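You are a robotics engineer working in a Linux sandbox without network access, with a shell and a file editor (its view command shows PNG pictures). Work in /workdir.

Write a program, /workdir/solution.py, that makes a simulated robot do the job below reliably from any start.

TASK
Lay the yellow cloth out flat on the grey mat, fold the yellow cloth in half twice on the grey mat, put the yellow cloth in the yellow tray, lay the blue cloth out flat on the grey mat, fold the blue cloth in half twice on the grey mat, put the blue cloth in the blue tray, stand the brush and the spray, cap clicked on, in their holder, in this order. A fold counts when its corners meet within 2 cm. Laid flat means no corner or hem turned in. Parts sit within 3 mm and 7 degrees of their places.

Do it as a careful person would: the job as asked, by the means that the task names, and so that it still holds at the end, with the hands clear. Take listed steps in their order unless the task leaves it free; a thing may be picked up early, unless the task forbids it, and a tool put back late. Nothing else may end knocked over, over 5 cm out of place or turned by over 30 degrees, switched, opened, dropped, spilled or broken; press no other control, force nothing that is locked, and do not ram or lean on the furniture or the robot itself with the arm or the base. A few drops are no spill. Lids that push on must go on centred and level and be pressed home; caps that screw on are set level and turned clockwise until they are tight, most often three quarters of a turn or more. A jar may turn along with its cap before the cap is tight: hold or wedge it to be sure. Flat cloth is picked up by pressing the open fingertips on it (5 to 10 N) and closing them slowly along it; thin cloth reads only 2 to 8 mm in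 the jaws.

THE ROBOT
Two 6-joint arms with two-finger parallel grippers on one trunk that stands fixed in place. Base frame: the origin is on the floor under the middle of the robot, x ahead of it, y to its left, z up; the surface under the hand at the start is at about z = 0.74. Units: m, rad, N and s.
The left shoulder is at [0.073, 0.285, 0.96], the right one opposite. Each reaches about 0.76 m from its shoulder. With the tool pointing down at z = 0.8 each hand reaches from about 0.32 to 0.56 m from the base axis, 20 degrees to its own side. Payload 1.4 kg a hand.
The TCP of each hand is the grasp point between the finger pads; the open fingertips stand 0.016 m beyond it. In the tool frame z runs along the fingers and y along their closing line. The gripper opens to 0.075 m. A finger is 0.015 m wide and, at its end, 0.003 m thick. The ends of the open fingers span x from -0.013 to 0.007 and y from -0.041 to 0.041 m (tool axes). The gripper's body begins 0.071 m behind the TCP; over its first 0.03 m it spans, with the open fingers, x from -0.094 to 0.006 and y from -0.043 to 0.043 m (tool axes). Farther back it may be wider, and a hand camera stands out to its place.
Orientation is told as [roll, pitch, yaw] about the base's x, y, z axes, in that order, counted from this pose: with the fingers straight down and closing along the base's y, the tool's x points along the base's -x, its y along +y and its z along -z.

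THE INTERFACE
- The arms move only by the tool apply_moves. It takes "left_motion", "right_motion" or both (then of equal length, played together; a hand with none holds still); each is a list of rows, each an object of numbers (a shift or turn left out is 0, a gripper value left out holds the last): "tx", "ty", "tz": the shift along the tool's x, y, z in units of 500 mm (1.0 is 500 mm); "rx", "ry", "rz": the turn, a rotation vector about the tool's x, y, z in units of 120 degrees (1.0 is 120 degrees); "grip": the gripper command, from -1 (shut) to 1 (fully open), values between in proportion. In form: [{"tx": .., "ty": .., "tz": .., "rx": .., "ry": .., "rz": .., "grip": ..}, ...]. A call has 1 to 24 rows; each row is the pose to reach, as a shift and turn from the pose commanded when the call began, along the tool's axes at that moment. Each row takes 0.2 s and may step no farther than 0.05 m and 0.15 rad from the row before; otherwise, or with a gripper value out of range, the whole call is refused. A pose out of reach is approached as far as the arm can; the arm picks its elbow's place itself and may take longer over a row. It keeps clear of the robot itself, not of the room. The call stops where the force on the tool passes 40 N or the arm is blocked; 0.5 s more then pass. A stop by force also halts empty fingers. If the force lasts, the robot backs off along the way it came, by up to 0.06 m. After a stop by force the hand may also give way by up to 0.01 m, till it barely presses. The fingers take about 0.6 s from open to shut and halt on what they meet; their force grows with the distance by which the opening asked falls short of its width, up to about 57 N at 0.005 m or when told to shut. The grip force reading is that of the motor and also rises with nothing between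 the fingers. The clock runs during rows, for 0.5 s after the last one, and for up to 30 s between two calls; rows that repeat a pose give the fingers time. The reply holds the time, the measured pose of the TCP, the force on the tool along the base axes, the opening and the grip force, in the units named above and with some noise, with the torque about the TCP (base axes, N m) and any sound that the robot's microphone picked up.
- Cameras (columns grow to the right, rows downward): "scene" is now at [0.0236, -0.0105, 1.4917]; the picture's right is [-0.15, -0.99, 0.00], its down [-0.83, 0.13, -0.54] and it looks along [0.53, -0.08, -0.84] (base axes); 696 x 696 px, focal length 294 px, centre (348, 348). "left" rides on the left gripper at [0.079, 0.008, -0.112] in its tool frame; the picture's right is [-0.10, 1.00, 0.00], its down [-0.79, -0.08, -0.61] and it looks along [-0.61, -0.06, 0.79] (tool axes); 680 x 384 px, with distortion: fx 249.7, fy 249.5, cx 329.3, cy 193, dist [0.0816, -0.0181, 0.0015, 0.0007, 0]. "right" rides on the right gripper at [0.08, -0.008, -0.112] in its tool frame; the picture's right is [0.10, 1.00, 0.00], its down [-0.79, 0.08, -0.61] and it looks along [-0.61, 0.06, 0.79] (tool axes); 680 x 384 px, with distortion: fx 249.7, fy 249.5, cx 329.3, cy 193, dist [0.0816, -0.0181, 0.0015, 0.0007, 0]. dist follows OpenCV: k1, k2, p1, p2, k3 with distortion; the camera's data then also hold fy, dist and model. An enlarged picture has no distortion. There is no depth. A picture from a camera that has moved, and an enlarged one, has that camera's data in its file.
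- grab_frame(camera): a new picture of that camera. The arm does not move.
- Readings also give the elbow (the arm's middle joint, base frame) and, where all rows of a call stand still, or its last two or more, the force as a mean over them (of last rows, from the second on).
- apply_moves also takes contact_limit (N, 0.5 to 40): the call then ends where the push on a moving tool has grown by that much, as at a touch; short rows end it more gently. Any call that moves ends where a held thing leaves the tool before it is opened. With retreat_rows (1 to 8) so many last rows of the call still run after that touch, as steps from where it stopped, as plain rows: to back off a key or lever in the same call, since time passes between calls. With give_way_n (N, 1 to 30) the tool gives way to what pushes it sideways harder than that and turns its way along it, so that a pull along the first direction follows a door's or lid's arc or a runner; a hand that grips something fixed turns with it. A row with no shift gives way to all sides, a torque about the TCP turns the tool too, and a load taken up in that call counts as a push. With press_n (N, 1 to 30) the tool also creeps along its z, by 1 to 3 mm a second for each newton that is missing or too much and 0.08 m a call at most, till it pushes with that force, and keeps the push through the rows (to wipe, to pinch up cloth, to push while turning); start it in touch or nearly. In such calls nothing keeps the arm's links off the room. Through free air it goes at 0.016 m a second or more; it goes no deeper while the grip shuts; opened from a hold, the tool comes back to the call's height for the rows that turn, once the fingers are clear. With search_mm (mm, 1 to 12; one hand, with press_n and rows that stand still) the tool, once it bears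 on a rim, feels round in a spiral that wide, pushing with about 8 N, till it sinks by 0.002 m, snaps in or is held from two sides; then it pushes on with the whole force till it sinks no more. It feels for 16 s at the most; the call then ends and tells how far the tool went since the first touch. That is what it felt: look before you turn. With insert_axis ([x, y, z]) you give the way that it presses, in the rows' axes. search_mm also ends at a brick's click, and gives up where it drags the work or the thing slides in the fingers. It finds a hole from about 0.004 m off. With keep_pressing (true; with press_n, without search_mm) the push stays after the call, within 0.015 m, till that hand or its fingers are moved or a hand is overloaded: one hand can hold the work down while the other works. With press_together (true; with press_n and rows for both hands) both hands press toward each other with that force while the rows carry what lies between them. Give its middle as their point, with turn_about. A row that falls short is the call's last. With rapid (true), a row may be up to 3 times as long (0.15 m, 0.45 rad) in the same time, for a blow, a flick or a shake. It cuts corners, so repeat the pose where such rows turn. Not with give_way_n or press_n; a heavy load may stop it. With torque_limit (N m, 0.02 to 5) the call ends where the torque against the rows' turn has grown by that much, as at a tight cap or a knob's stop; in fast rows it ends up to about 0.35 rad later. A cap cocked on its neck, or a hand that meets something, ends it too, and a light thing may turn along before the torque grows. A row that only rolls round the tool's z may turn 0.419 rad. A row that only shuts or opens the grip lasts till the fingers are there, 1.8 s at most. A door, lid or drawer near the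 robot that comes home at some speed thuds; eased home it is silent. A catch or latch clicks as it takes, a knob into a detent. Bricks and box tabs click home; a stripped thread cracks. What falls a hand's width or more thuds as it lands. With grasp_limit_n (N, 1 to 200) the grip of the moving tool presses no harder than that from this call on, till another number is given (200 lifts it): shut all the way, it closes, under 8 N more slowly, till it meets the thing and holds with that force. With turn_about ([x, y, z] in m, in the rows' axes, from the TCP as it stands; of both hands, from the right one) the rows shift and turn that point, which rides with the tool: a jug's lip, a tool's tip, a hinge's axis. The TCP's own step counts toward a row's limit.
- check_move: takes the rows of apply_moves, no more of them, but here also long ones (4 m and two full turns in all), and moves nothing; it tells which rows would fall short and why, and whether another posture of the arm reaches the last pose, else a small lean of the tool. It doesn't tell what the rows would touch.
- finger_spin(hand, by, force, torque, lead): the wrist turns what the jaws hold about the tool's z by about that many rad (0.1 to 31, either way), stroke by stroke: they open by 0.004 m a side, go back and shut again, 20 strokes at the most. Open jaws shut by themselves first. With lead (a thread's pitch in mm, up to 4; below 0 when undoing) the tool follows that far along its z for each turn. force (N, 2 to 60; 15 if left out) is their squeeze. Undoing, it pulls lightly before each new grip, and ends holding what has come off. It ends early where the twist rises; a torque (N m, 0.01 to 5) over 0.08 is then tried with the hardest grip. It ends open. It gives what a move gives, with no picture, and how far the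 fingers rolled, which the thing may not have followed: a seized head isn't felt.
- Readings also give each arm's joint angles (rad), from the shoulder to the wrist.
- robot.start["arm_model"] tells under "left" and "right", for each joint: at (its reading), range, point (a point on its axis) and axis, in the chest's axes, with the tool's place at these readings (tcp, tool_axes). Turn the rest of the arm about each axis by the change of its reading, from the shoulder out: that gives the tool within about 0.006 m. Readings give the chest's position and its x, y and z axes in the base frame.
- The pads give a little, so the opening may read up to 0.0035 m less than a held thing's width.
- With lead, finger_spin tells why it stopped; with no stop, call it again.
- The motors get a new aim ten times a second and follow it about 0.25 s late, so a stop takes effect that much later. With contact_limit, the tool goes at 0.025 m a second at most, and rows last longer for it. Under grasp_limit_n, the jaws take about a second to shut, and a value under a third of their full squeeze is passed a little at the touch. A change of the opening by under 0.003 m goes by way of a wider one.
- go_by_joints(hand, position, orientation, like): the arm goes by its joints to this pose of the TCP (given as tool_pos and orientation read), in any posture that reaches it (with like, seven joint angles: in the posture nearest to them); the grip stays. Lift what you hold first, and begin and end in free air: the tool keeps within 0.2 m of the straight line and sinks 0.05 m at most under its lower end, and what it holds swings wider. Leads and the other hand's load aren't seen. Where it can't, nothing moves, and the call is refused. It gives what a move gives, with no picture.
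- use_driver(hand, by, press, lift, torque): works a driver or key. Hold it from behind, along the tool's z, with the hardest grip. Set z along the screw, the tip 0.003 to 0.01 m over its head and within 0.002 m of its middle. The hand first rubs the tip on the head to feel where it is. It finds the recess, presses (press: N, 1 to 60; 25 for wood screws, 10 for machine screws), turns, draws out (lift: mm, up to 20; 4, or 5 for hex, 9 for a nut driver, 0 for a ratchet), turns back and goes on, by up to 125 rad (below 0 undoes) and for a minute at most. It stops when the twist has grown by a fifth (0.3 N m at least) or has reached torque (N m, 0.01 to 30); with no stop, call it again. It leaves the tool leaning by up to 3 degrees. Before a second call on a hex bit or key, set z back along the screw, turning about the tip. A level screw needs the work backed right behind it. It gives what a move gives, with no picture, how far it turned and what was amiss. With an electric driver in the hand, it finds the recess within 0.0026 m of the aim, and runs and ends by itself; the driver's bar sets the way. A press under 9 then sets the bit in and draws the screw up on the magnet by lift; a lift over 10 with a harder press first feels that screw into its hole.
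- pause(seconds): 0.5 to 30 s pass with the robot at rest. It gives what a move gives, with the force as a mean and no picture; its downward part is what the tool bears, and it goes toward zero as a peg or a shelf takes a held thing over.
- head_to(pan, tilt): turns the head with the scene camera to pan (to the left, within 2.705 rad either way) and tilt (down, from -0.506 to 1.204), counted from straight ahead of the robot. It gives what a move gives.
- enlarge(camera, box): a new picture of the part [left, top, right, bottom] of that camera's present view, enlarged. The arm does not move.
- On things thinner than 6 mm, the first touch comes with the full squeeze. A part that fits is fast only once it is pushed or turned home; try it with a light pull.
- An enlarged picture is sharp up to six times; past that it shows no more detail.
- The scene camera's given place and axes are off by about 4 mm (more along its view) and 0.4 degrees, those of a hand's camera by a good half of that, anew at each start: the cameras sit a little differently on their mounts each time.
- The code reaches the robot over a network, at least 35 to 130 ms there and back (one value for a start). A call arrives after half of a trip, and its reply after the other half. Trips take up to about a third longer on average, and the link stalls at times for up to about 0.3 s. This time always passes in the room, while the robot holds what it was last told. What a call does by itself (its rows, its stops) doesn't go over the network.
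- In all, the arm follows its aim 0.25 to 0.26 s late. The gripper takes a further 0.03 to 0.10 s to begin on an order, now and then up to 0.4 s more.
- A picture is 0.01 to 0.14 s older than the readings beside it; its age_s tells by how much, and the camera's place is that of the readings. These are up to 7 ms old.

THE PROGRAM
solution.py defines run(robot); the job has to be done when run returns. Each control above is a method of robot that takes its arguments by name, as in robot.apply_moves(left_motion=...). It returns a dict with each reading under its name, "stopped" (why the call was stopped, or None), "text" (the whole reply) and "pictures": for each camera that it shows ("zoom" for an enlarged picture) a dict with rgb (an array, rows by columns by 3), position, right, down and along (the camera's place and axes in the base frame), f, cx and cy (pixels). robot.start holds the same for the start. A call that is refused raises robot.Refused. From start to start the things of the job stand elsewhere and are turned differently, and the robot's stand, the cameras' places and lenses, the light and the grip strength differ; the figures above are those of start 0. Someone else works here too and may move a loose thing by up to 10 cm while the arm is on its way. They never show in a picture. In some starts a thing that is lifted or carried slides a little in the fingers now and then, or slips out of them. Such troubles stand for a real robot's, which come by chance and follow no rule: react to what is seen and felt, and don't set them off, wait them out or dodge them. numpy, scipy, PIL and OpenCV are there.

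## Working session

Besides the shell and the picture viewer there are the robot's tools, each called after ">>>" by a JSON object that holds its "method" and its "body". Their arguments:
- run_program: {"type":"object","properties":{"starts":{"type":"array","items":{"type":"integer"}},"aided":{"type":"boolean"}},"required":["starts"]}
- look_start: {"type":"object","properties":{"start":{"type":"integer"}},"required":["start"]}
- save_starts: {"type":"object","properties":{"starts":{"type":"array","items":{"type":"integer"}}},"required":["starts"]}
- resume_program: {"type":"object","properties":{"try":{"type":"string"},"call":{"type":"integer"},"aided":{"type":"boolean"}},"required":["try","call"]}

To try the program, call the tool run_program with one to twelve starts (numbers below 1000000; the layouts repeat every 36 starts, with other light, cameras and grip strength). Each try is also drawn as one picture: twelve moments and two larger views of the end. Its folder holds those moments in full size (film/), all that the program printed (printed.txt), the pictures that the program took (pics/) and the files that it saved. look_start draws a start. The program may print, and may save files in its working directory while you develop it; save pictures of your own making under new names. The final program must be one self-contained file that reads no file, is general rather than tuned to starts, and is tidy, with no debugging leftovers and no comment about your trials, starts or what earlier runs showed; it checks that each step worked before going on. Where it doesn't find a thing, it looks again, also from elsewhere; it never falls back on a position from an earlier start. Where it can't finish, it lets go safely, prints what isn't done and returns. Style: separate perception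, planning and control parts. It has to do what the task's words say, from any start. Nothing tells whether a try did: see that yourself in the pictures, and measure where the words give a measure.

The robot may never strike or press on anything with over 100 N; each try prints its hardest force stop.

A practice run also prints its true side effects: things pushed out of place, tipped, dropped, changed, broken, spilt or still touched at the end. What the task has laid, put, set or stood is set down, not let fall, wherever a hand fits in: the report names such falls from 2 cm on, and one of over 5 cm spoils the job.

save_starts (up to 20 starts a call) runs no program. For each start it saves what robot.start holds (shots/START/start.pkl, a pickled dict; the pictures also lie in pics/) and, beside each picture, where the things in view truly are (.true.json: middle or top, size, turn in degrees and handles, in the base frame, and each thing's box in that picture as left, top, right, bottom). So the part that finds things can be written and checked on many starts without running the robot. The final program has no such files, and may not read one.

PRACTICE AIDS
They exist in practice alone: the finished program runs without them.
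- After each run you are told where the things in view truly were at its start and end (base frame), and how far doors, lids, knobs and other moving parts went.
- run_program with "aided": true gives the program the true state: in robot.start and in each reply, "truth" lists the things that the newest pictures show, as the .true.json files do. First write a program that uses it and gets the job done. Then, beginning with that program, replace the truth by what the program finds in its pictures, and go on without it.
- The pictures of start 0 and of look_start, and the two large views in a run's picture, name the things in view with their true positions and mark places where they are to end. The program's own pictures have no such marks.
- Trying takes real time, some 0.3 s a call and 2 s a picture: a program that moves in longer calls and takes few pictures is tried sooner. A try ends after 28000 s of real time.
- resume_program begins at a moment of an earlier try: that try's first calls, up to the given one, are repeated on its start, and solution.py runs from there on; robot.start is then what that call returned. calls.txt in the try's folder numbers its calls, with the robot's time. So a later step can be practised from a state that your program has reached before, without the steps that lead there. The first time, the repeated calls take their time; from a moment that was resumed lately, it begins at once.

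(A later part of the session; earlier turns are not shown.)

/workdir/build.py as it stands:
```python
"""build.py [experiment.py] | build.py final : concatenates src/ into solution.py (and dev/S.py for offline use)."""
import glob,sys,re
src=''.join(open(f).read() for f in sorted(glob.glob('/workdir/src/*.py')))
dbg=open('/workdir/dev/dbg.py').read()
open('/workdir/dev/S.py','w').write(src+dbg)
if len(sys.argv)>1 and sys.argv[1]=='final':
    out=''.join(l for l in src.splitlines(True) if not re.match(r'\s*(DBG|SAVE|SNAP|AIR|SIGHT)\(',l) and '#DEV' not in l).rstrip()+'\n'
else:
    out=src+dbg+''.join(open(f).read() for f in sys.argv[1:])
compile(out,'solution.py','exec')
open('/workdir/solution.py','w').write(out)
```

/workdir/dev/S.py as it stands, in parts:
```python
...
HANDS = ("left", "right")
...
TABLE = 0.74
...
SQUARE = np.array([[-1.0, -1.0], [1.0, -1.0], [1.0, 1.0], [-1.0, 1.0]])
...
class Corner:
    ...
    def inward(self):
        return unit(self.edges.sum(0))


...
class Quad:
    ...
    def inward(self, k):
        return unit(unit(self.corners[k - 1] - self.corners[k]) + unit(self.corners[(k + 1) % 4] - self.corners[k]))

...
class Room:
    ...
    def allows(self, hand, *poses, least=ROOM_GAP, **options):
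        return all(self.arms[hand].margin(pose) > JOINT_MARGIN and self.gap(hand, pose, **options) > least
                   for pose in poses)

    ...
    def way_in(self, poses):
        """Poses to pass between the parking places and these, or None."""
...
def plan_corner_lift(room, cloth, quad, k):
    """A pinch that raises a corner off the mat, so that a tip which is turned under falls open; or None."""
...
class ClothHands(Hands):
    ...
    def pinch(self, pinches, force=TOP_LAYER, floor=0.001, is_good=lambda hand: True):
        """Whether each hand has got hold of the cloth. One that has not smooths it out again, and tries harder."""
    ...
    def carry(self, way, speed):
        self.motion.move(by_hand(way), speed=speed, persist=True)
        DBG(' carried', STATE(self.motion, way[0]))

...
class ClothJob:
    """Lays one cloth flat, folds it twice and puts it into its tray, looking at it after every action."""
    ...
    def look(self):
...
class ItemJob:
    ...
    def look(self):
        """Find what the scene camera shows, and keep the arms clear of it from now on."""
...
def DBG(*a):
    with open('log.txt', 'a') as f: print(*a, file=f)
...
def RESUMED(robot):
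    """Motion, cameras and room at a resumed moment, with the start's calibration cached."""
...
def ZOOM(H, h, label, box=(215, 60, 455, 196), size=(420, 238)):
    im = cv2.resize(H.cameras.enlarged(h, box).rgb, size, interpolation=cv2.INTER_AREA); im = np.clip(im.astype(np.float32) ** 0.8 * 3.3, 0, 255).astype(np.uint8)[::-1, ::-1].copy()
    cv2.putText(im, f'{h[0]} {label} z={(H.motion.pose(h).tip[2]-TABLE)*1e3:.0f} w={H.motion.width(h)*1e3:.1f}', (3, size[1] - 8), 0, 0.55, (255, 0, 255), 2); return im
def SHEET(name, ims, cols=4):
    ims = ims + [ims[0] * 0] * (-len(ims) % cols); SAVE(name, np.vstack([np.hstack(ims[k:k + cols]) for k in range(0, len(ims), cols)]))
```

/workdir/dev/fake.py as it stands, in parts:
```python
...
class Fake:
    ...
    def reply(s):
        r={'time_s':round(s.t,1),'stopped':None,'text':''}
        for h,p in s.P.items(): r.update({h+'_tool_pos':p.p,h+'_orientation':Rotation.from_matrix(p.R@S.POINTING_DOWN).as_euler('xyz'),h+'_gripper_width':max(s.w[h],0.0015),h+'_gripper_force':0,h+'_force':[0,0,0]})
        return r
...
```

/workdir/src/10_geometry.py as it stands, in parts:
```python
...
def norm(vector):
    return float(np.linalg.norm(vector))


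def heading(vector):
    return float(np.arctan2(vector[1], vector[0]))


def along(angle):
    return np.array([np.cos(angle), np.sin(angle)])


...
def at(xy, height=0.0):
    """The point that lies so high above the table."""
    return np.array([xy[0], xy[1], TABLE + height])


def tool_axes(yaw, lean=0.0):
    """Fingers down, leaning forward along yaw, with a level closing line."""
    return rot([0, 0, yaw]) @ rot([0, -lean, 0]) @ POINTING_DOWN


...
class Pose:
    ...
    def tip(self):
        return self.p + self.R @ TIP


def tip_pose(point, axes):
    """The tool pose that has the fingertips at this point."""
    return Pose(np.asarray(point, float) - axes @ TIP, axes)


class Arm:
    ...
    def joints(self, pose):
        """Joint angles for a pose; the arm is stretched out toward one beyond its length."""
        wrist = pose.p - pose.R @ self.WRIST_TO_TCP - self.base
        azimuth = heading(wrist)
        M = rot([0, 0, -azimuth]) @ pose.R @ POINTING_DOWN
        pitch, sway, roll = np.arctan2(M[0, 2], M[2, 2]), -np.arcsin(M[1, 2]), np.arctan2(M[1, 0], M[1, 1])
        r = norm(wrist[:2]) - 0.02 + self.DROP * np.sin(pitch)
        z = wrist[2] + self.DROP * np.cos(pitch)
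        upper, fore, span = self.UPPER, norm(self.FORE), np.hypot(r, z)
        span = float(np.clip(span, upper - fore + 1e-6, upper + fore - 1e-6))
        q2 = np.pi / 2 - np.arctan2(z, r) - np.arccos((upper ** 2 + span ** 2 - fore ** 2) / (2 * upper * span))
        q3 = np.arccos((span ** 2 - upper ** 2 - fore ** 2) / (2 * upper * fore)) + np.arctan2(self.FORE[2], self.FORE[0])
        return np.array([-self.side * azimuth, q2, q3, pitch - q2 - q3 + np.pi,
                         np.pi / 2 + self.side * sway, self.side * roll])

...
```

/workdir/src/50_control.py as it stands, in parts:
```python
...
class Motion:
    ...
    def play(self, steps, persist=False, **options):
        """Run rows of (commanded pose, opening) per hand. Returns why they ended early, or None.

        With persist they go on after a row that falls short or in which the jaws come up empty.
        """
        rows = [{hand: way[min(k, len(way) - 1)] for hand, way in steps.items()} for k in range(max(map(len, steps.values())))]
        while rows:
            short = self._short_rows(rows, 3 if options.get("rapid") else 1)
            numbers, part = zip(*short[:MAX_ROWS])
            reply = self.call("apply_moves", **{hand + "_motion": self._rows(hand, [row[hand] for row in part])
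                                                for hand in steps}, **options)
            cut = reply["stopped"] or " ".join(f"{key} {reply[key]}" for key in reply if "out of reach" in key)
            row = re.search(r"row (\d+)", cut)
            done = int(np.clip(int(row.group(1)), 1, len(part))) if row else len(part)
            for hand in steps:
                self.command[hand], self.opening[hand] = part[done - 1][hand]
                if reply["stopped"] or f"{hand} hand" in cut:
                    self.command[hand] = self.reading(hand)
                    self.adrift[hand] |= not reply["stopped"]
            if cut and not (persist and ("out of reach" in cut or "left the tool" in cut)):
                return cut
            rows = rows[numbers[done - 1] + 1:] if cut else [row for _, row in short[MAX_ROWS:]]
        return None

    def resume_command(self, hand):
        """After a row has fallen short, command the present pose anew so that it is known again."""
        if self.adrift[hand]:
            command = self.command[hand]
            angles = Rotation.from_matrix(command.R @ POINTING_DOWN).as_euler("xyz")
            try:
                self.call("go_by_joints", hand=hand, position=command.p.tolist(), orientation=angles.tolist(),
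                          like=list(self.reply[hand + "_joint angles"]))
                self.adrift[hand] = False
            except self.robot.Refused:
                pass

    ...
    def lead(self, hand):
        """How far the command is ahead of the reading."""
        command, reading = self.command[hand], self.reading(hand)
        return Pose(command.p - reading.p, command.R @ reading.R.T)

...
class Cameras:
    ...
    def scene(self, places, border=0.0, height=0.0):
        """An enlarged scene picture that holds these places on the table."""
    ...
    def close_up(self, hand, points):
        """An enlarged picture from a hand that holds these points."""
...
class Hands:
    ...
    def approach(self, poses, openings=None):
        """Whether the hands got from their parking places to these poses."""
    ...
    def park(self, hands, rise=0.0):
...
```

```bash
cd /workdir; cat src/30_cloth.py src/60_setup.py; cat dev/e19.py
```

```text
# ----------------------------------------------------------------------------
# Perception: trays and cloths
# ----------------------------------------------------------------------------

COLOURS = {"yellow": (24, 122), "blue": (106, 95)}  # hue, least saturation
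TRAY_HALF, TRAY_RIM, TRAY_FLOOR = 0.088, 0.02, 0.004
CLOTH_SIDE, CLOTH_HEIGHT = 0.25, 0.002
SPREAD_AREA = 0.044
SHARP = 0.25  # the least squareness of a free corner


def colour_mask(view, colour):
    hue, least = COLOURS[colour]
    hsv = cv2.cvtColor(cv2.GaussianBlur(view.rgb, (0, 0), 0.7), cv2.COLOR_RGB2HSV).astype(np.float32)
    return ((abs(wrap(hsv[..., 0] - hue, 180)) < 11) & (hsv[..., 1] > least) & (hsv[..., 2] > 25)).astype(np.uint8)


def hull_mask(view, points):
    hull = cv2.convexHull(np.round(view.project(points) * 8).astype(np.int32))
    return cv2.fillConvexPoly(np.zeros(view.rgb.shape[:2], np.uint8), hull, 1, shift=3)


def tray_box(tray, margin=0.0):
    return [at(place, height) for place in tray.place(SQUARE * (TRAY_HALF + margin)) for height in (0.0, TRAY_RIM)]


def find_tray(view, colour):
    """The square of this colour that has a tray's size, or None."""
    mask = colour_mask(view, colour).astype(np.float32)
    grid = Grid(view.on_level(np.array(mask.shape[::-1]) / 2), 0.45, 0.003)
    top = view.sample(mask, grid.points(TRAY_RIM / 2))
    size, best = int(2 * TRAY_HALF / grid.step), (0.0, None)
    for yaw in np.radians(np.arange(-45, 45, 5)):
        turn = cv2.getRotationMatrix2D(tuple((np.array(top.shape) - 1) / 2), -np.degrees(yaw), 1.0)
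        upright = cv2.warpAffine(top, turn, top.shape)
        inside, near, far = (cv2.blur(upright, (n, n)) * n * n for n in (size - 2, size + 4, size + 10))
        score = 3 * inside / (size - 2) ** 2 - 2 - (far - near) / (12 * size + 84)
        row, column = np.unravel_index(score.argmax(), score.shape)
        pixel = cv2.invertAffineTransform(turn) @ [column, row, 1]
        best = max(best, (score.max(), Square(grid.place(pixel), yaw)), key=lambda pair: pair[0])
    return refine_tray(view, mask, best[1]) if best[0] > 0.35 else None


def tray_is_at(view, colour, tray):
    return colour_mask(view, colour)[hull_mask(view, tray_box(tray, -0.003)) > 0].mean() > 0.95


def refine_tray(view, mask, tray):
    """Fit the tray's silhouette to the mask's border."""
    inner = cv2.distanceTransform(mask.astype(np.uint8), cv2.DIST_L2, 5)
    distance = cv2.distanceTransform(1 - mask.astype(np.uint8), cv2.DIST_L2, 5) - inner
    shares = np.linspace(0.12, 0.88, 15)[:, None]

    def gaps(x):
        square, points = Square(x[:2], x[2]), []
        corners = square.place(SQUARE * TRAY_HALF)
        for a, b in zip(corners, np.roll(corners, -1, 0)):
            faces_camera = left_of(b - a) @ (view.pose.p[:2] - a) < 0
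            points += [at(place, 0.002 if faces_camera else TRAY_RIM) for place in a + shares * (b - a)]
        return ndimage.map_coordinates(distance, view.project(points).T[::-1], order=1, mode="nearest")

    x = least_squares(gaps, [*tray.middle, tray.yaw], loss="cauchy", f_scale=2.0, x_scale=[0.01, 0.01, 0.1]).x
    return Square(x[:2], x[2])


def resampled(loop, step=0.001):
    closed = np.vstack([loop, loop[:1]])
    length = np.r_[0, np.cumsum(np.linalg.norm(np.diff(closed, axis=0), axis=1))]
    marks = np.arange(0, length[-1], step)
    return np.stack([np.interp(marks, length, closed[:, k]) for k in (0, 1)], 1)


def signed_area(loop):
    return 0.5 * float(np.sum(loop[:, 0] * np.roll(loop[:, 1], -1) - loop[:, 1] * np.roll(loop[:, 0], -1)))


@dataclass
class Corner:
    """A sharp turn of a cloth's outline, which runs counterclockwise."""
    place: np.ndarray
    index: int
    edges: np.ndarray  # directions of the outline's two arms: the one before, the one after
    angle: float
    square: float  # near 1 for a sharp right angle
    quality: float  # near 1 if it also lies flat and single

    @property
    def inward(self):
        return unit(self.edges.sum(0))


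@dataclass
class Hem:
    """A stretch of the outline that may be a hem between two corners."""
    ends: np.ndarray
    ways: np.ndarray  # its direction from each end
    length: float
    score: float  # above 0 for a likely one


class Cloth:
    """A cloth as one picture shows it, laid onto the table's plane."""

    def __init__(self, view, mask, hidden, height):
        self.view, self.mask, self.height = view, mask, height
        contour = max(cv2.findContours(mask, cv2.RETR_EXTERNAL, cv2.CHAIN_APPROX_NONE)[0], key=len)[:, 0]
        contour = ndimage.gaussian_filter1d(contour.astype(float), 1.0, axis=0, mode="wrap")
        outline = resampled(view.on_level(contour, height)[:, :2])
        self.outline = outline if signed_area(outline) > 0 else outline[::-1]
        self.area = signed_area(self.outline)
        self.grid = Grid((outline.min(0) + outline.max(0)) / 2, np.ptp(outline, axis=0) / 2 + 0.02, 0.001)
        self.filled = cv2.fillPoly(np.zeros(self.grid.shape, np.uint8),
                                   [np.round(self.grid.pixel(outline)).astype(np.int32)], 1)
        self.depth = cv2.distanceTransform(self.filled, cv2.DIST_L2, 5) * self.grid.step
        self.middle = self.grid.place(np.argwhere(self.filled).mean(0)[::-1])
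        self.top = view.sample(view.rgb, self.grid.points(height))
        self.creases = self._creases()
        pixels = np.round(view.project([at(place, height) for place in self.outline])).astype(int)
        pixels = np.clip(pixels, 0, np.array(mask.shape[::-1]) - 1)
        self.cut = cv2.dilate(hidden, np.ones((9, 9), np.uint8))[pixels[:, 1], pixels[:, 0]] > 0
        self.corners = self._corners()

    def _creases(self):
        """The steepness of the shading within the outline, in shares of the brightness per millimetre."""
        inside = (self.depth > 0.0025).astype(np.float32)
        light = np.log(self.top.max(-1).astype(np.float32) + 5)
        smooth = cv2.GaussianBlur(light * inside, (0, 0), 1.5) / (cv2.GaussianBlur(inside, (0, 0), 1.5) + 1e-6)
        return np.hypot(*np.gradient(smooth)) * inside

    def stretch(self, index, first, last):
        return self.outline[np.arange(index + first, index + last, np.sign(last - first)) % len(self.outline)]

    def _angles(self, span):
        before, after = (np.roll(self.outline, k, 0) - self.outline for k in (span, -span))
        return (np.arctan2(*before.T[::-1]) - np.arctan2(*after.T[::-1])) % (2 * np.pi)

    def _corners(self):
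        sharp, wide = self._angles(9), self._angles(30)
        turn = sharp + self._angles(18)
        peaks = (turn == ndimage.minimum_filter1d(turn, 21, mode="wrap")) & (np.minimum(sharp, wide + 0.2) < 2.5)
        corners = []
        for index in np.nonzero(peaks & ~ndimage.maximum_filter1d(self.cut, 21, mode="wrap"))[0]:
            arms = [self.stretch(index, 3 * way, 22 * way) for way in (-1, 1)]
            edges = np.array([unit(arm[-7:].mean(0) - arm[:7].mean(0)) for arm in arms])
            angle = (heading(edges[0]) - heading(edges[1])) % (2 * np.pi)
            place = self.outline[index]
            if 0.5 < angle < 2.4:
                normals = np.array([left_of(edge) for edge in edges])
                meeting = np.linalg.solve(normals, [n @ arm.mean(0) for n, arm in zip(normals, arms)])
                place = meeting if norm(meeting - place) < 0.005 else place
            shape = np.array([(sharp[index] - 1.68) / 0.3, (angle - np.pi / 2) / 0.25, (wide[index] - np.pi / 2) / 0.35])
            near = (np.linalg.norm(self.grid.points()[..., :2] - place, axis=-1) < 0.04) & (self.depth > 0.003)
            creased = np.percentile(self.creases[near], 92) if near.any() else 1.0
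            square = float(np.exp(-shape @ shape / 4))
            corners.append(Corner(place, int(index), edges, angle, square, square / (1 + (creased / 0.03) ** 2)))
        return corners

    def hems(self):
        """Stretches between two corners, scored by how long, straight and smooth they are."""
        hems = []
        for a, b in itertools.permutations([corner for corner in self.corners if corner.angle < 2.6], 2):
            count, chord, line = (b.index - a.index) % len(self.outline), norm(b.place - a.place), unit(b.place - a.place)
            if not 0.12 < chord < CLOTH_SIDE + 0.018 or not 100 < count < 330:
                continue
            points = self.stretch(a.index, 0, count)
            insets = (points - a.place) @ left_of(line)
            band = points[count // 8:-count // 8:2, None] + np.outer([0.004, 0.008, 0.014, 0.022], left_of(line))
            rough = np.minimum(self.grid.look_up(self.creases, band), 0.05).mean()
            length = min(CLOTH_SIDE, chord + 0.6 * (count / 1000 - chord) * (insets.min() > -0.015))
            ends = sum(0.6 * c.square + 0.3 * c.quality - 0.5 * max(0.0, c.angle - 1.9) for c in (a, b))
            score = 8 * (length - CLOTH_SIDE) + 25 * insets.min() - 6 * insets.max() - 50 * rough + ends
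            ways = np.array([unit(points[55] - points[8]), unit(points[-55] - points[-8])])
            hems.append(Hem(np.array([a.place, b.place]), ways, length, float(score)))
        return hems

    def within(self, place, distance):
        """The middle of what lies of the cloth at this distance from a place on its outline."""
        places = self.grid.place(np.argwhere(self.filled)[:, ::-1])
        return places[np.argsort(abs(np.linalg.norm(places - place, axis=1) - distance))[:150]].mean(0)

    def sharpness(self, place):
        """How much like a free corner the outline is at this place, from 0 to 1."""
        return max((corner.square for corner in self.corners if norm(corner.place - place) < 0.016), default=0.0)


class Quad:
    """Four straight hems fitted to a cloth's outline, counterclockwise."""

    def __init__(self, cloth):
        outline = cloth.outline
        corners = cv2.boxPoints(cv2.minAreaRect(outline.astype(np.float32))).astype(float)
        corners = corners if signed_area(corners) > 0 else corners[::-1]
        for _ in range(3):
            shares, insets = self._measure(corners, outline)
            lines = []
            for k, start in enumerate(corners):
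                mine = (abs(insets).argmin(0) == k) & (abs(shares[k] - 0.5) < 0.4)
                points = outline[mine] if mine.sum() > 10 else np.array([start, corners[(k + 1) % 4]])
                line = cv2.fitLine((1000 * points).astype(np.float32), cv2.DIST_HUBER, 0, 0.01, 0.01).ravel()
                lines.append([*left_of(line[:2]), left_of(line[:2]) @ line[2:] / 1000])
            pairs = np.stack([np.roll(lines, 1, 0), lines], 1)
            if abs(np.linalg.det(pairs[..., :2])).min() < 0.5:
                break
            corners = np.linalg.solve(pairs[..., :2], pairs[..., 2:])[..., 0]
        shares, insets = self._measure(corners, outline)
        self.corners, self.middle = corners, corners.mean(0)
        self.lengths = np.linalg.norm(np.roll(corners, -1, 0) - corners, axis=1)
        self.midpoints = (np.roll(corners, -1, 0) + corners) / 2
        self.corner_gaps = np.maximum(np.linalg.norm(outline[:, None] - corners, axis=-1).min(0), 0.0)
        self.hem_gaps = np.array([np.max(abs(insets[k]), initial=0.0,
                                         where=(abs(insets).argmin(0) == k) & (abs(shares[k] - 0.5) < 0.4))
                                  for k in range(4)])

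    @staticmethod
    def _measure(corners, points):
        """For each hem and point: how far along the hem it lies, as a share, and how far inside."""
        hems = np.roll(corners, -1, 0) - corners
        offsets = points - corners[:, None]
        lengths = np.linalg.norm(hems, axis=1, keepdims=True) + 1e-9
        return ((offsets * hems[:, None]).sum(-1) / lengths ** 2,
                (offsets * (hems[:, ::-1] * [-1, 1])[:, None]).sum(-1) / lengths)

    def inward(self, k):
        return unit(unit(self.corners[k - 1] - self.corners[k]) + unit(self.corners[(k + 1) % 4] - self.corners[k]))

    def hem(self, k, cloth):
        """This side as a hem, between the cloth's nearest points to its corners."""
        corners = np.roll(self.corners, -k, 0)[:2]
        way = unit(corners[1] - corners[0])
        ends = cloth.outline[np.linalg.norm(cloth.outline[:, None] - corners, axis=-1).argmin(0)]
        flaw = self.corner_gaps[k] + self.corner_gaps[(k + 1) % 4] + self.hem_gaps[k]
        return Hem(ends, np.array([way, -way]), min(CLOTH_SIDE, self.lengths[k]), -12 * flaw + 8 * min(0.0, self.lengths[k] - CLOTH_SIDE))

    def facing(self, way):
        """The number of the hem that lies farthest this way."""
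        return int(np.argmax([left_of(unit(self.corners[k] - self.corners[(k + 1) % 4])) @ way for k in range(4)]))


def is_spread(cloth, quad):
    """Whether the cloth lies single and four-sided, though it may be pleated or have a tip turned in."""
    return cloth.area > SPREAD_AREA and quad.hem_gaps.max() < 0.022 and 0.17 < quad.lengths.min() and quad.lengths.max() < 0.29


def is_flat(cloth, quad):
    """Whether it has its whole size, straight hems and four sharp corners."""
    tips = [max((c for c in cloth.corners if norm(c.place - corner) < 0.016), key=lambda c: c.square, default=None)
            for corner in quad.corners]
    if not all(tip and tip.square > SHARP for tip in tips):
        return False
    sides = np.array([norm(a.place - b.place) for a, b in zip(tips, tips[1:] + tips[:1])])
    return abs(sides - CLOTH_SIDE).max() < 0.009 and cloth.area > 0.0605 and quad.hem_gaps.max() < 0.007


def is_folded(cloth, quad, way, length, width):
    """Whether the outline is a clean rectangle, so long across this way and so wide along it."""
    sides = np.roll(quad.lengths, -quad.facing(way)) - [length, width] * 2
    return sides.min() > -0.012 and sides.max() < 0.011 and quad.corner_gaps.max() < 0.012 and quad.hem_gaps.max() < 0.008


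def contact(cloth, tray):
    """The middle of where the cloth lies against the tray's rim or over it; None if it does not."""
    touching = abs(tray.offset(cloth.outline)).max(1) < TRAY_HALF + 0.012
    return cloth.outline[touching].mean(0) if touching.sum() > 8 else None


def overhang(mat, places):
    """How far these places reach beyond the mat."""
    return float(abs(mat.offset(places)).max() - MAT_HALF)


def find_cloth(view, colour, tray=None, hidden=None, height=CLOTH_HEIGHT):
    """The largest patch of this colour outside its tray, or None."""
    hidden = np.zeros(view.rgb.shape[:2], np.uint8) if hidden is None else hidden.astype(np.uint8)
    hidden[[0, -1]] = hidden[:, [0, -1]] = 1
    if tray is not None:
        hidden |= hull_mask(view, tray_box(tray, 0.004))
    mask = cv2.morphologyEx(colour_mask(view, colour) & (1 - hidden), cv2.MORPH_OPEN, np.ones((2, 2), np.uint8))
    mask = np.maximum(mask, np.roll(mask, -1, (0, 1))) & colour_mask(view, colour) & (1 - hidden)
    count, labels, stats, _ = cv2.connectedComponentsWithStats(mask)
    if count < 2 or stats[1:, cv2.CC_STAT_AREA].max() < 600:
        return None
    return Cloth(view, (labels == 1 + stats[1:, cv2.CC_STAT_AREA].argmax()).astype(np.uint8), hidden, height)


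def has_moved(before, now, colour):
    """Whether the later of two like pictures shows this colour where the earlier one does not."""
    new = colour_mask(now, colour) > cv2.dilate(colour_mask(before, colour), np.ones((7, 7), np.uint8))
    return cv2.morphologyEx(new.astype(np.uint8), cv2.MORPH_OPEN, np.ones((3, 3), np.uint8)).sum() > 200


def flap_lengths(view, colour, place, yaw):
    """How far the cloth reaches to either side of a hand that has gathered it at this place on its edge."""
    aside = np.arange(-0.135, 0.136, 0.002)
    strip = place + aside[:, None, None] * left_of(along(yaw)) + np.arange(0.0, 0.026, 0.005)[:, None] * along(yaw)
    points = np.dstack([strip, np.full(strip.shape[:2], TABLE + CLOTH_HEIGHT)])
    covered = view.sample(colour_mask(view, colour), points).mean(1) > 0.4
    return np.array([-aside[covered].min(initial=0.0), aside[covered].max(initial=0.0)])

def sighting_poses(arm, mat):
    """Hand poses of varied posture from which the camera sees most of the mat."""
    wishes = [(-0.16, 0.08, 0.20, 0.1, 0.15), (-0.08, 0.07, 0.15, 1.3, 0.15), (-0.05, 0.10, 0.13, 0.7, 0.45),
              (-0.14, -0.04, 0.16, 0.0, 0.35), (-0.02, 0.00, 0.13, 1.0, 0.10), (-0.12, 0.02, 0.21, 0.6, 0.20),
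              (-0.10, 0.13, 0.14, 0.9, 0.05)]
    poses = []
    for x, y, height, yaw, lean in wishes:
        point = at(mat.place([x, y * arm.side]), height)
        point[0] = max(point[0], 0.26)
        options = (Pose(point, tool_axes(-arm.side * yaw, lean + more)) for more in np.arange(0, 0.5, 0.05))
        poses += list(itertools.islice((pose for pose in options if arm.margin(pose) > 0.15), 1))
    return poses


def set_up(motion, cameras):
    """Clear the view, find the mat and calibrate the scene camera and both arms against it."""
    motion.move({hand: [parking_pose(hand)] for hand in HANDS}, openings=dict.fromkeys(HANDS, FULL_OPENING))
    for pan, tilt in ((-0.1, 1.0), (0.1, 0.9), (-0.3, 0.9)):
        motion.call("head_to", pan=pan, tilt=tilt)
        mat = find_mat(cameras.whole("scene"))
        view = mat and cameras.scene(mat.middle, MAT_HALF + 0.04)
        fit = mat and fit_camera_to_mat(view, mat, (25, 12, 5, 3))
        if fit:
            break
    else:
        raise Failed("the mat was not found")
    cameras.head = pan, tilt
    shift = (view.told.p - fit[0].p) * [1, 1, 0]
    mat.middle = mat.middle + shift[:2]
    cameras.correction = Pose(fit[0].p + shift - view.told.p, fit[0].R @ view.told.R.T)
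    cameras.wide["scene"].pose = fit[0].moved(shift)
    for hand in HANDS:
        arm, sightings = motion.arms[hand], []
        fingertips = fingertip_gaps(cameras.enlarged(hand, [250, 120, 420, 216]), motion.reading(hand),
                                    motion.width(hand))
        for pose in sighting_poses(arm, mat):
            motion.travel({hand: [pose]})
            view = cameras.whole(hand)
            fit = fit_camera_to_mat(view, mat, (32, 15, 6, 3), gripper_shadow(view))
            if fit:
                sightings.append(Sighting(motion.reading(hand), view.told, *fit))
                arm.errors = fit_arm_errors(arm, sightings, fingertips)
        DBG(hand, len(sightings), 'sightings, last err', fit and np.degrees(rot_vector(fit[0].R @ view.pose.R.T)).round(2), fit and ((fit[0].p - view.pose.p) * 1e3).round(1), bool(fingertips))
        if len(sightings) < 3:
            raise Failed(f"the {hand} camera does not see the mat")
        motion.travel({hand: [parking_pose(hand)]})
    return mat

LIMIT = 400
# colour, unhook, spread roll, small sweep, fold variant
LANES = {10: ('blue', (0.09, 0.06), 0.1, 0, 'A'), 15: ('blue', (0.14, 0.16), 0.0, 0, 'A'), 3: ('blue', (0.09, 0.06), 0.1, 1, 'C'), 19: ('blue', (0.14, 0.16), 0.1, 0, 'C'),
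         25: ('blue', (0.06, 0.05), 0.0, 1, 'A'), 7: ('blue', (0.09, 0.06), 0.1, 1, 'C'),
         0: ('yellow', (0.09, 0.06), 0.1, 0, 'B'), 2: ('yellow', (0.09, 0.06), 0.1, 0, 'A'), 5: ('yellow', (0.09, 0.06), 0.0, 0, 'A'), 6: ('yellow', (0.09, 0.06), 0.1, 1, 'C'),
         9: ('yellow', (0.09, 0.06), 0.0, 0, 'C'), 12: ('yellow', (0.09, 0.06), 0.0, 1, 'B')}
_START = [0]
def DEV_HOOK(job):
    t = job.hands.motion.reply['time_s'] - _START[0]
    if job.state == LOOSE and t > LIMIT - 110 and job.cloth.area > 0.058 and job.last[:4] != 'fold': job.state = FLAT; DBG('FORCED flat')
    if job.state == LOOSE and job.last == 'fold1' and t > LIMIT - 150 and job.cloth.area < 0.036 and job.quad.hem_gaps.max() < 0.012: job.state = HALVED; DBG('FORCED halved')
    if job.state == LOOSE and job.last == 'fold2' and job.crease is not None and t > LIMIT - 150: job.state = QUARTERED; DBG('FORCED quartered')
    if t > LIMIT - 40 * (job.state == LOOSE): raise Failed('time')
    PHOTOS['keep'] = {LOOSE: ('top', 'pressed', 'spread'), FLAT: ('lifted', 'low', 'dragged', 'down', 'free'), HALVED: ('lifted', 'low', 'dragged', 'down', 'free'), QUARTERED: ('closed', 'down')}[job.state]; PHOTOS['air'] = False
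def run(robot):
    global UNHOOK, SPREAD_ROLL, TRAILS, ANGLES
    try:
        no = int(_os.getcwd().split('start')[-1].split('_')[0]); col, UNHOOK, SPREAD_ROLL, small, fv = LANES[no]
        if small: ClothHands.SWEEP, ClothHands.TOP = 0.005, 0.014
        if fv != 'A': TRAILS = [0.6, 0.0]
        if fv == 'C': ANGLES = [110, 100, 120, 60, 70, 80]
        m, c, room = RESUMED(robot); DBG(LANES[no]); _START[0] = m.reply['time_s'] - 40
        jobs = {cc: ClothJob(m, c, room, cc, s) for cc, s in (('yellow', 1), ('blue', -1))}
        for j in jobs.values(): j.find_tray()
        ItemJob(m, c, room).look()
        jobs[col].do(); DBG('DONE', NOW(m))
        if m.reply['time_s'] < LIMIT - 80: jobs['blue' if col == 'yellow' else 'yellow'].do(); DBG('DONE', NOW(m))
    except Failed as e: DBG('FAILED', e)
    except Exception:
        import traceback; DBG(traceback.format_exc())
```

```bash
cd /workdir; cat dev/dbg.py; grep -n "SEEN\|\[#" runs/034_start2/log.txt | head -20
```

```text
import pickle as _pk, time as _time, os as _os
np.set_printoptions(precision=4, suppress=True, linewidth=200)
_T0 = _time.time()
def DBG(*a):
    with open('log.txt', 'a') as f: print(*a, file=f)
_N = [0]
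def SAVE(name, obj):
    _N[0] += 1
    if isinstance(obj, np.ndarray):
        cv2.imwrite(f'd{_N[0]:03d}_{name}.jpg', obj[..., ::-1] if obj.ndim == 3 else obj, [1, 92])
    else:
        d = {k: ((v.p, v.R) if isinstance(v, Pose) else v) for k, v in obj.__dict__.items()}
        _pk.dump(d, open(f'd{_N[0]:03d}_{name}.pk', 'wb'))
def LOAD(f):
    v = View.__new__(View); d = _pk.load(open(f, 'rb'))
    v.__dict__.update({k: (Pose(*x) if isinstance(x, tuple) else x) for k, x in d.items()}); return v
_call = Motion.call
_CALLS = [0]
def _logged(self, name, **k):
    t0 = self.reply['time_s']; r = _call(self, name, **k); _CALLS[0] += 1
    n = len(k.get('left_motion', k.get('right_motion', [])))
    with open('texts.txt', 'a') as f: print(f'#{_CALLS[0]} {name} rows={n} dt={r.get("time_s", t0) - t0:.1f}', ' | '.join(l for l in r['text'].split('\n') if not any(w in l for w in ('elbow', 'chest', 'torque:', 'head pan', 'orientation'))) if name == 'apply_moves' else '', file=f)
    cut = r.get('stopped') or next((key + ' ' + str(r[key]) for key in r if 'out of reach' in key), None)
    extra = [l for l in r['text'].split('\n') if ('sound' in l or 'leant' in l or 'heard' in l)]
    if cut or extra: DBG('   !', _CALLS[0], name, cut, extra)
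    if 'truth' in r: self.truth = {**getattr(self, 'truth', {}), **{t['name']: t for t in r['truth']}}
    return r
Motion.call = _logged
def NOW(m): return f"[#{_CALLS[0]} t={m.reply['time_s']} real={_time.time()-_T0:.0f}]"
def DRAW(cloth, marks=(), scale=2):
    im = cv2.resize(cloth.top, None, fx=scale, fy=scale, interpolation=cv2.INTER_CUBIC)
    P = lambda p: tuple(int(v) for v in np.round((cloth.grid.pixel(p) + 0.5) * scale - 0.5))
    for c in cloth.corners:
        col = (255, 0, 0) if c.quality > 0.3 else (255, 255, 255)
        cv2.circle(im, P(c.place), 4, col, 1)
        cv2.putText(im, f'{c.quality:.2f}', P(c.place + 0.012 * c.inward), 0, 0.5, col, 1)
    for p in marks: cv2.drawMarker(im, P(p), (255, 0, 255), 1, 12, 2)
    cv2.putText(im, f'A={cloth.area*1e4:.0f}', (2, im.shape[0] - 5), 0, 0.6, (0, 255, 0), 1)
    n = max(im.shape[:2] + (330 * scale,)); out = np.zeros((n, n, 3), np.uint8); out[:im.shape[0], :im.shape[1]] = im
    return out
def STATE(m, hs=('right',)):
    def tipz(h): p = m.pose(h); return round(((p.tip[2] - TABLE) - 0.005 * abs(p.R[2, 0])) * 1e3, 1)
    return ' | '.join(f"{h[0]} {m.pose(h).tip[:2].round(3)} z={tipz(h)} tilt={np.degrees(m.pose(h).R[2,1]):.1f} w={m.width(h)*1e3:.1f} g={m.reply[h+'_gripper_force']:.0f} F={m.force(h).round(0)}" for h in hs) + f" t={m.reply['time_s']} #{_CALLS[0]}"
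_NAMES = {'brush': 'dust brush', 'spray': 'screen spray', 'cap': 'spray cap'}
def TRUTH(hand, b):
    T = getattr(hand.motion, 'truth', {}); t = T.get(_NAMES[b.kind.name])
    if not t or 'grey mat' not in T: return (b.foot - [0, 0, TABLE]).round(4).tolist()
    c = np.array(t['centre']) + np.r_[hand.room.mat.middle - T['grey mat']['top'][:2], 0]
    return f"err{((b.foot + b.axis * t['size'][2] / 2 - c) * 1e3).round(1).tolist()} tilt{t.get('tilt')}"
def SIGHT(hand, view, body, seen, tag='sight'):
    im = view.rgb.copy()
    for b, col in ((body, (0, 255, 0)), (seen, (255, 0, 255))):
        for p in view.project(silhouette(b.kind, b.foot, b.axis, view.pose.p)) if b else (): cv2.circle(im, tuple(np.round(np.clip(p, -9, 999)).astype(int).tolist()), 2, col, -1)
    SAVE(f'{tag}_{body.kind.name}', im); SAVE(f'{tag}_{body.kind.name}', view)
    DBG(' ', tag, body.kind.name, 'expected', TRUTH(hand, body), 'seen', seen and (((seen.foot - body.foot) * 1e3).round(1).tolist(), TRUTH(hand, seen), round(float(likeness(view, item_mask(view, body.kind.colour), body.kind, seen.foot, seen.axis)), 2)))

PHOTOS = {'keep': (), 'air': False}
def SNAP(hands, hs, label):
    if label not in PHOTOS['keep']: return
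    ims = []
    for h in hs:
        im = cv2.resize(hands.cameras.enlarged(h, [235, 75, 435, 188]).rgb, (400, 226), interpolation=cv2.INTER_AREA); im = np.clip(im.astype(np.float32) ** 0.8 * 3.3, 0, 255).astype(np.uint8)
        cv2.putText(im, f'{h[0]} {label} w={hands.motion.width(h)*1e3:.1f}', (3, 216), 0, 0.55, (255, 0, 255), 2); ims.append(im)
    SAVE('snap_' + label, np.vstack(ims))
def AIR(hands):
    if PHOTOS['air']: SAVE('air', hands.cameras.scene([hands.motion.pose(h).tip[:2] for h in HANDS], 0.05, 0.10).rgb)
def SEEN(job, name):
    cl, q = job.cloth, job.quad
    if cl is None: DBG('SEEN', name, None); return
    SAVE(name, cl.view); SAVE(name, DRAW(cl, q.corners))
    tips = [round(max((c.square for c in cl.corners if norm(c.place - k) < 0.016), default=0.0), 1) for k in q.corners]
    DBG('SEEN', job.colour, name, f'd{_N[0]:03d} A={cl.area*1e4:.0f} len', (q.lengths * 1e3).round().astype(int).tolist(), 'cgap', (q.corner_gaps * 1e3).round().astype(int).tolist(), 'hgap', int(q.hem_gaps.max() * 1e3), 'tips', tips, 'over', round(overhang(job.room.mat, cl.outline) * 1e3), NOW(job.hands.motion))
def RESUMED(robot):
    """Motion, cameras and room at a resumed moment, with the start's calibration cached."""
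    no = int(_os.getcwd().split('start')[-1].split('_')[0]); m = Motion(robot); c = Cameras(m); f = f'/workdir/cal/{no}.pk'
    if m.reply['time_s'] > 1:
        for h in HANDS: m.adrift[h] = True; m.resume_command(h)
    if _os.path.exists(f) and m.reply['time_s'] > 1:
        d = _pk.load(open(f, 'rb')); c.head = d['head']; c.correction = Pose(*d['corr']); mat = Square(*d['mat'])
        for h in HANDS: m.arms[h].errors = d[h]
        m.move({h: [parking_pose(h)] for h in HANDS})
        m.call('head_to', pan=c.head[0], tilt=c.head[1]); c.whole('scene')
    else:
        mat = set_up(m, c); d = dict(head=c.head, corr=(c.correction.p, c.correction.R), mat=(mat.middle, mat.yaw), **{h: m.arms[h].errors for h in HANDS})
        _pk.dump(d, open('cal.pk', 'wb'))
    DBG(_os.getcwd(), mat, NOW(m))
    return m, c, Room(m.arms, mat)
def FILM(hands, label, hs=HANDS, box=(170, 0, 510, 192)):
    ims = []
    for h in hs:
        im = cv2.resize(hands.cameras.enlarged(h, box).rgb, (510, 288), interpolation=cv2.INTER_AREA); im = np.clip(im.astype(np.float32) ** 0.8 * 3.3, 0, 255).astype(np.uint8)[::-1, ::-1].copy()
        cv2.putText(im, f'{h[0]} {label} z={(hands.motion.pose(h).tip[2]-TABLE)*1e3:.0f} w={hands.motion.width(h)*1e3:.1f}', (3, 280), 0, 0.6, (255, 0, 255), 2); ims.append(im)
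    SAVE('film_' + label, np.vstack(ims))
def ZOOM(H, h, label, box=(215, 60, 455, 196), size=(420, 238)):
    im = cv2.resize(H.cameras.enlarged(h, box).rgb, size, interpolation=cv2.INTER_AREA); im = np.clip(im.astype(np.float32) ** 0.8 * 3.3, 0, 255).astype(np.uint8)[::-1, ::-1].copy()
    cv2.putText(im, f'{h[0]} {label} z={(H.motion.pose(h).tip[2]-TABLE)*1e3:.0f} w={H.motion.width(h)*1e3:.1f}', (3, size[1] - 8), 0, 0.55, (255, 0, 255), 2); return im
def SHEET(name, ims, cols=4):
    ims = ims + [ims[0] * 0] * (-len(ims) % cols); SAVE(name, np.vstack([np.hstack(ims[k:k + cols]) for k in range(0, len(ims), cols)]))
3:/workdir/runs/034_start2 Square(middle=array([0.5372, 0.1072]), yaw=0.0) [#34 t=44.3 real=94]
7:look {'brush': [0.4139, -0.405, 0.0], 'spray': [0.4736, -0.3375, 0.0], 'cap': [0.3972, -0.2779, 0.0]} [#37 t=44.3 real=103]
8:SEEN yellow heap d003 A=266 len [157, 240, 149, 152] cgap [21, 22, 34, 7] hgap 19 tips [0.0, 0.0, 0.0, 0.0] over 171 [#39 t=44.3 real=108]
14:SEEN yellow drag d005 A=595 len [260, 245, 230, 249] cgap [2, 19, 7, 16] hgap 8 tips [1.0, 0.0, 0.9, 0.0] over 27 [#51 t=64.7 real=165]
19:SEEN yellow shift d007 A=611 len [260, 250, 229, 253] cgap [1, 8, 2, 15] hgap 5 tips [1.0, 0.9, 1.0, 0.0] over -8 [#63 t=83.2 real=210]
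32:SEEN yellow hang d012 A=637 len [256, 252, 249, 254] cgap [1, 4, 1, 16] hgap 2 tips [1.0, 0.9, 1.0, 0.0] over -14 [#89 t=121.7 real=332]
39:SEEN yellow corner_lift d014 A=637 len [251, 255, 251, 254] cgap [5, 1, 16, 1] hgap 4 tips [0.8, 1.0, 0.0, 1.0] over -30 [#104 t=141.8 real=385]
43:SEEN yellow corner_pull d016 A=610 len [249, 247, 245, 246] cgap [7, 1, 12, 1] hgap 6 tips [0.8, 1.0, 0.0, 0.9] over -31 [#116 t=158.7 real=426]
50:SEEN yellow corner_lift d018 A=620 len [249, 254, 248, 247] cgap [6, 2, 18, 2] hgap 2 tips [0.8, 1.0, 0.0, 0.9] over -2 [#132 t=179.6 real=482]
63:SEEN yellow hang d023 A=587 len [239, 252, 222, 256] cgap [19, 1, 15, 3] hgap 22 tips [0.0, 1.0, 0.0, 0.0] over -34 [#156 t=211.8 real=606]
80:SEEN yellow hang d028 A=623 len [241, 252, 254, 253] cgap [10, 0, 14, 2] hgap 4 tips [1.0, 1.0, 0.0, 1.0] over -20 [#183 t=251.6 real=746]
84:SEEN yellow stretch d030 A=625 len [248, 252, 252, 249] cgap [8, 1, 14, 2] hgap 4 tips [1.0, 1.0, 0.0, 1.0] over -21 [#195 t=268.4 real=787]
91:SEEN yellow corner_lift d032 A=627 len [247, 258, 249, 250] cgap [8, 1, 17, 2] hgap 4 tips [1.0, 1.0, 0.0, 1.0] over -18 [#210 t=289.3 real=845]
95:SEEN yellow corner_pull d034 A=599 len [245, 245, 240, 248] cgap [11, 0, 10, 2] hgap 7 tips [1.0, 1.0, 0.0, 0.9] over -3 [#222 t=306.6 real=886]
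105:SEEN yellow corner_lift d036 A=611 len [245, 256, 244, 248] cgap [10, 0, 17, 2] hgap 5 tips [1.0, 1.0, 0.0, 1.0] over 22 [#238 t=333.8 real=954]
121:SEEN yellow hang d038 A=521 len [208, 254, 206, 250] cgap [20, 0, 8, 0] hgap 29 tips [0.0, 0.9, 0.0, 0.0] over 12 [#258 t=366.9 real=1059]
```

```bash
cd /workdir; python3 - <<'E'
import re
p='src/50_control.py'; s=open(p).read()
s=s.replace('''            for hand in steps:
                self.command[hand], self.opening[hand] = part[done - 1][hand]
                if reply["stopped"] or f"{hand} hand" in cut:
''','''            for hand in steps:
                self.command[hand], self.opening[hand] = part[done - 1][hand]
            for hand in HANDS:
                if reply["stopped"] or f"{hand} hand" in cut:
''')
s=s.replace('''        """After a row has fallen short, command the present pose anew so that it is known again."""
        if self.adrift[hand]:
''','''        """In free air, command the pose anew if a row has fallen short or the hand is far from it."""
        if self.adrift[hand] or norm(self.lead(hand).p) > 0.025:
''')
open(p,'w').write(s)
p='src/10_geometry.py'; s=open(p).read()
s=s.replace('''        upper, fore, span = self.UPPER, norm(self.FORE), np.hypot(r, z)
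        span = float(np.clip(span, upper - fore + 1e-6, upper + fore - 1e-6))
''','''        upper, fore, kink = self.UPPER, norm(self.FORE), np.arctan2(self.FORE[2], self.FORE[0])
        spans = np.sqrt(upper ** 2 + fore ** 2 + 2 * upper * fore * np.cos(np.array([self.HIGH[2], self.LOW[2]]) - kink))
        span = float(np.clip(np.hypot(r, z), *spans))
''').replace('''        q3 = np.arccos((span ** 2 - upper ** 2 - fore ** 2) / (2 * upper * fore)) + np.arctan2(self.FORE[2], self.FORE[0])
''','''        q3 = np.arccos((span ** 2 - upper ** 2 - fore ** 2) / (2 * upper * fore)) + kink
''')
open(p,'w').write(s)
E
cp runs/034_start2/cal.pk cal/2.pk
cat > dev/e20.py <<'E'
def DEV_HOOK(job): pass
def PIC(H, hand, points, label):
    v = H.cameras.close_up(hand, points); im = np.clip(v.rgb.astype(np.float32) ** 0.8 * 3.3, 0, 255).astype(np.uint8)
    im = cv2.resize(im, (680, 384), interpolation=cv2.INTER_AREA)
    cv2.putText(im, label, (3, 376), 0, 0.6, (255, 0, 255), 2); return im
def look_from(H, hand, target, bearing, far=0.12, pitch=1.0):
    """hand camera looking at the target from this bearing"""
    room = H.room
    for lean in (pitch, pitch - 0.2, pitch - 0.4, pitch - 0.6, pitch - 0.8):
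        for z in (0.03, 0.05, 0.08):
            R = tool_axes(bearing, lean); pose = tip_pose(np.r_[target[:2] - far * along(bearing), TABLE + z], R)
            if room.allows(hand, pose) and room.way_in({hand: pose}) is not None: return pose
def run(robot):
    try:
        m, c, room = RESUMED(robot)
        job = ClothJob(m, c, room, 'yellow', 1); job.look(); H = job.hands; q = job.quad
        k = int(q.corner_gaps.argmax()); corner, inward = q.corners[k], q.inward(k); DBG('corner', corner, inward)
        ims = []
        v = c.scene(corner + 0.02 * inward, 0.03); ims.append(cv2.resize(v.rgb, (680, 384)))
        box = [at(corner + 0.015 * inward + 0.03 * s) for s in SQUARE]
        for hand in HANDS:
            for turn in (0.0, 0.8, -0.8, np.pi):
                pose = look_from(H, hand, corner + 0.015 * inward, heading(inward) + turn, 0.05, 0.9)
                if pose and len(ims) < 4:
                    H.approach({hand: pose}); ims.append(PIC(H, hand, box, f'{hand} turn {turn:.1f}')); H.park([hand], 0.03)
        SHEET('tip', ims, 2)
        plan = plan_corner_lift(room, job.cloth, q, k); (hand, pinch), = plan.items(); other = 'left' if hand == 'right' else 'right'
        DBG(plan); ims = []
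        H.pinch(plan); ims.append(ZOOM(H, hand, 'closed', (170, 0, 510, 192), (680, 384)))
        for z in (0.03, 0.07):
            H.carry([{hand: pinch.pose(z, 0.0)}], 0.08); ims.append(ZOOM(H, hand, 'up', (170, 0, 510, 192), (680, 384)))
            ims.append(cv2.resize(c.scene(m.pose(hand).tip[:2], 0.04, z).rgb, (680, 384)))
        SHEET('lifted', ims, 2)
    except Exception:
        import traceback; DBG(traceback.format_exc())
E
python3 build.py dev/e20.py; python3 -c "import solution"
```

```text
(no output)
```

>>> {"method": "resume_program", "body": {"try": "034_start2", "call": 89}}

```text
start 2: the program ran to its end; ended at 155 s after 32 calls; force stops 0; side effects: cl yellow is still touched; picture: runs/035_start2/film.png
truly, at the start (base frame, m): yellow cloth middle [0.459, 0.367, 0.754]; grey mat top [0.533, 0.11, 0.74], turned -90.0 degrees; yellow tray top [0.673, 0.382, 0.744], turned -90.0 degrees; blue cloth middle [0.456, -0.201, 0.755]; blue tray top [0.673, -0.162, 0.744], turned -90.0 degrees; screen spray middle [0.468, -0.334, 0.786], turned -16.0 degrees; dust brush middle [0.409, -0.401, 0.787], turned -177.0 degrees; spray cap middle [0.392, -0.275, 0.754], turned 106.0 degrees; blue tray middle [0.673, -0.162, 0.75], turned -90.0 degrees
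truly, at the end (base frame, m): yellow cloth middle [0.527, 0.108, 0.757]; grey mat top [0.533, 0.11, 0.74], turned -90.0 degrees; yellow tray top [0.673, 0.382, 0.744], turned -90.0 degrees; blue cloth middle [0.456, -0.201, 0.755]; blue tray top [0.673, -0.162, 0.744], turned -90.0 degrees; screen spray middle [0.468, -0.334, 0.786], turned -16.0 degrees; dust brush middle [0.409, -0.401, 0.787], turned -177.0 degrees; spray cap middle [0.392, -0.275, 0.754], turned 106.0 degrees; yellow tray middle [0.673, 0.382, 0.75], turned -90.0 degrees; blue tray middle [0.673, -0.162, 0.75], turned -90.0 degrees
```

```bash
cd /workdir; cat runs/035_start2/log.txt; ls runs/035_start2
```

```text
/workdir/runs/035_start2 Square(middle=array([0.5372, 0.1072]), yaw=0.0) [#5 t=125.9 real=178]
 TRAY yellow [0.142 0.272] 1.0
SEEN yellow heap d002 A=639 len [257, 255, 249, 252] cgap [1, 3, 0, 16] hgap 2 tips [1.0, 1.0, 1.0, 0.0] over -17 [#7 t=125.9 real=182]
corner [0.6397 0.222 ] [-0.6821 -0.7313]
{'left': Pinch(place=array([0.5942, 0.1732]), yaw=-0.7505659500931339, lean=np.float64(0.3999999999999998), opening=0.05, anchor=-1, roll=0.0)}
 landed 7.0 l [0.594 0.174] z=2.5 tilt=0.3 w=49.5 g=0 F=[ 9. -2.  7.] t=141.2 #19 miss [[-0.4, 1.0]]
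 closed l [0.582 0.158] z=2.1 tilt=1.6 w=0.0 g=0 F=[5. 1. 5.] t=143.6 #20
 landed 11.0 l [0.588 0.175] z=0.9 tilt=-0.1 w=50.0 g=0 F=[ 2.  0. 10.] t=148.9 #24 miss [[-5.8, 2.0]]
 closed l [0.581 0.163] z=0.9 tilt=1.7 w=2.1 g=11 F=[ 4.  2. 11.] t=151.3 #25
 carried l [0.575 0.156] z=25.6 tilt=-0.1 w=1.8 g=11 F=[ 9. -2. -2.] t=153.3 #27
 carried l [0.576 0.156] z=64.6 tilt=-0.1 w=1.8 g=11 F=[-1.  0. -2.] t=154.7 #30
calls.txt
d001_heap.pk
d002_heap.jpg
d003_tip.jpg
d004_lifted.jpg
film
film.png
log.txt
pics
printed.txt
solution.py
texts.txt
```

View /workdir/runs/035_start2/d003_tip.jpg

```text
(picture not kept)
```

View /workdir/runs/035_start2/d004_lifted.jpg

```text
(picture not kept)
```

```bash
cd /workdir; ls runs/035_start2/pics | grep png | tail -8; python3 - <<'E'
import cv2,glob,numpy as np
fs=sorted(glob.glob('runs/035_start2/pics/*zoom*.png'))
ims=[cv2.imread(f) for f in fs]; print([i.shape for i in ims][-6:])
a=cv2.imread('runs/035_start2/d004_lifted.jpg')
c=a[384+100:384+250,680+230:680+430]; d=a[40:190,680+130:680+330]
cv2.imwrite('/tmp/a.png',np.hstack([cv2.resize(x,None,fx=3,fy=3,interpolation=cv2.INTER_CUBIC) for x in (d,c)]))
E
```

```text
118_left.png
119_zoom.png
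124_zoom.png
137_zoom.png
139_zoom.png
140_zoom.png
142_zoom.png
143_zoom.png
[(696, 696, 3), (385, 680, 3), (385, 680, 3), (696, 696, 3), (385, 680, 3), (696, 696, 3)]
```

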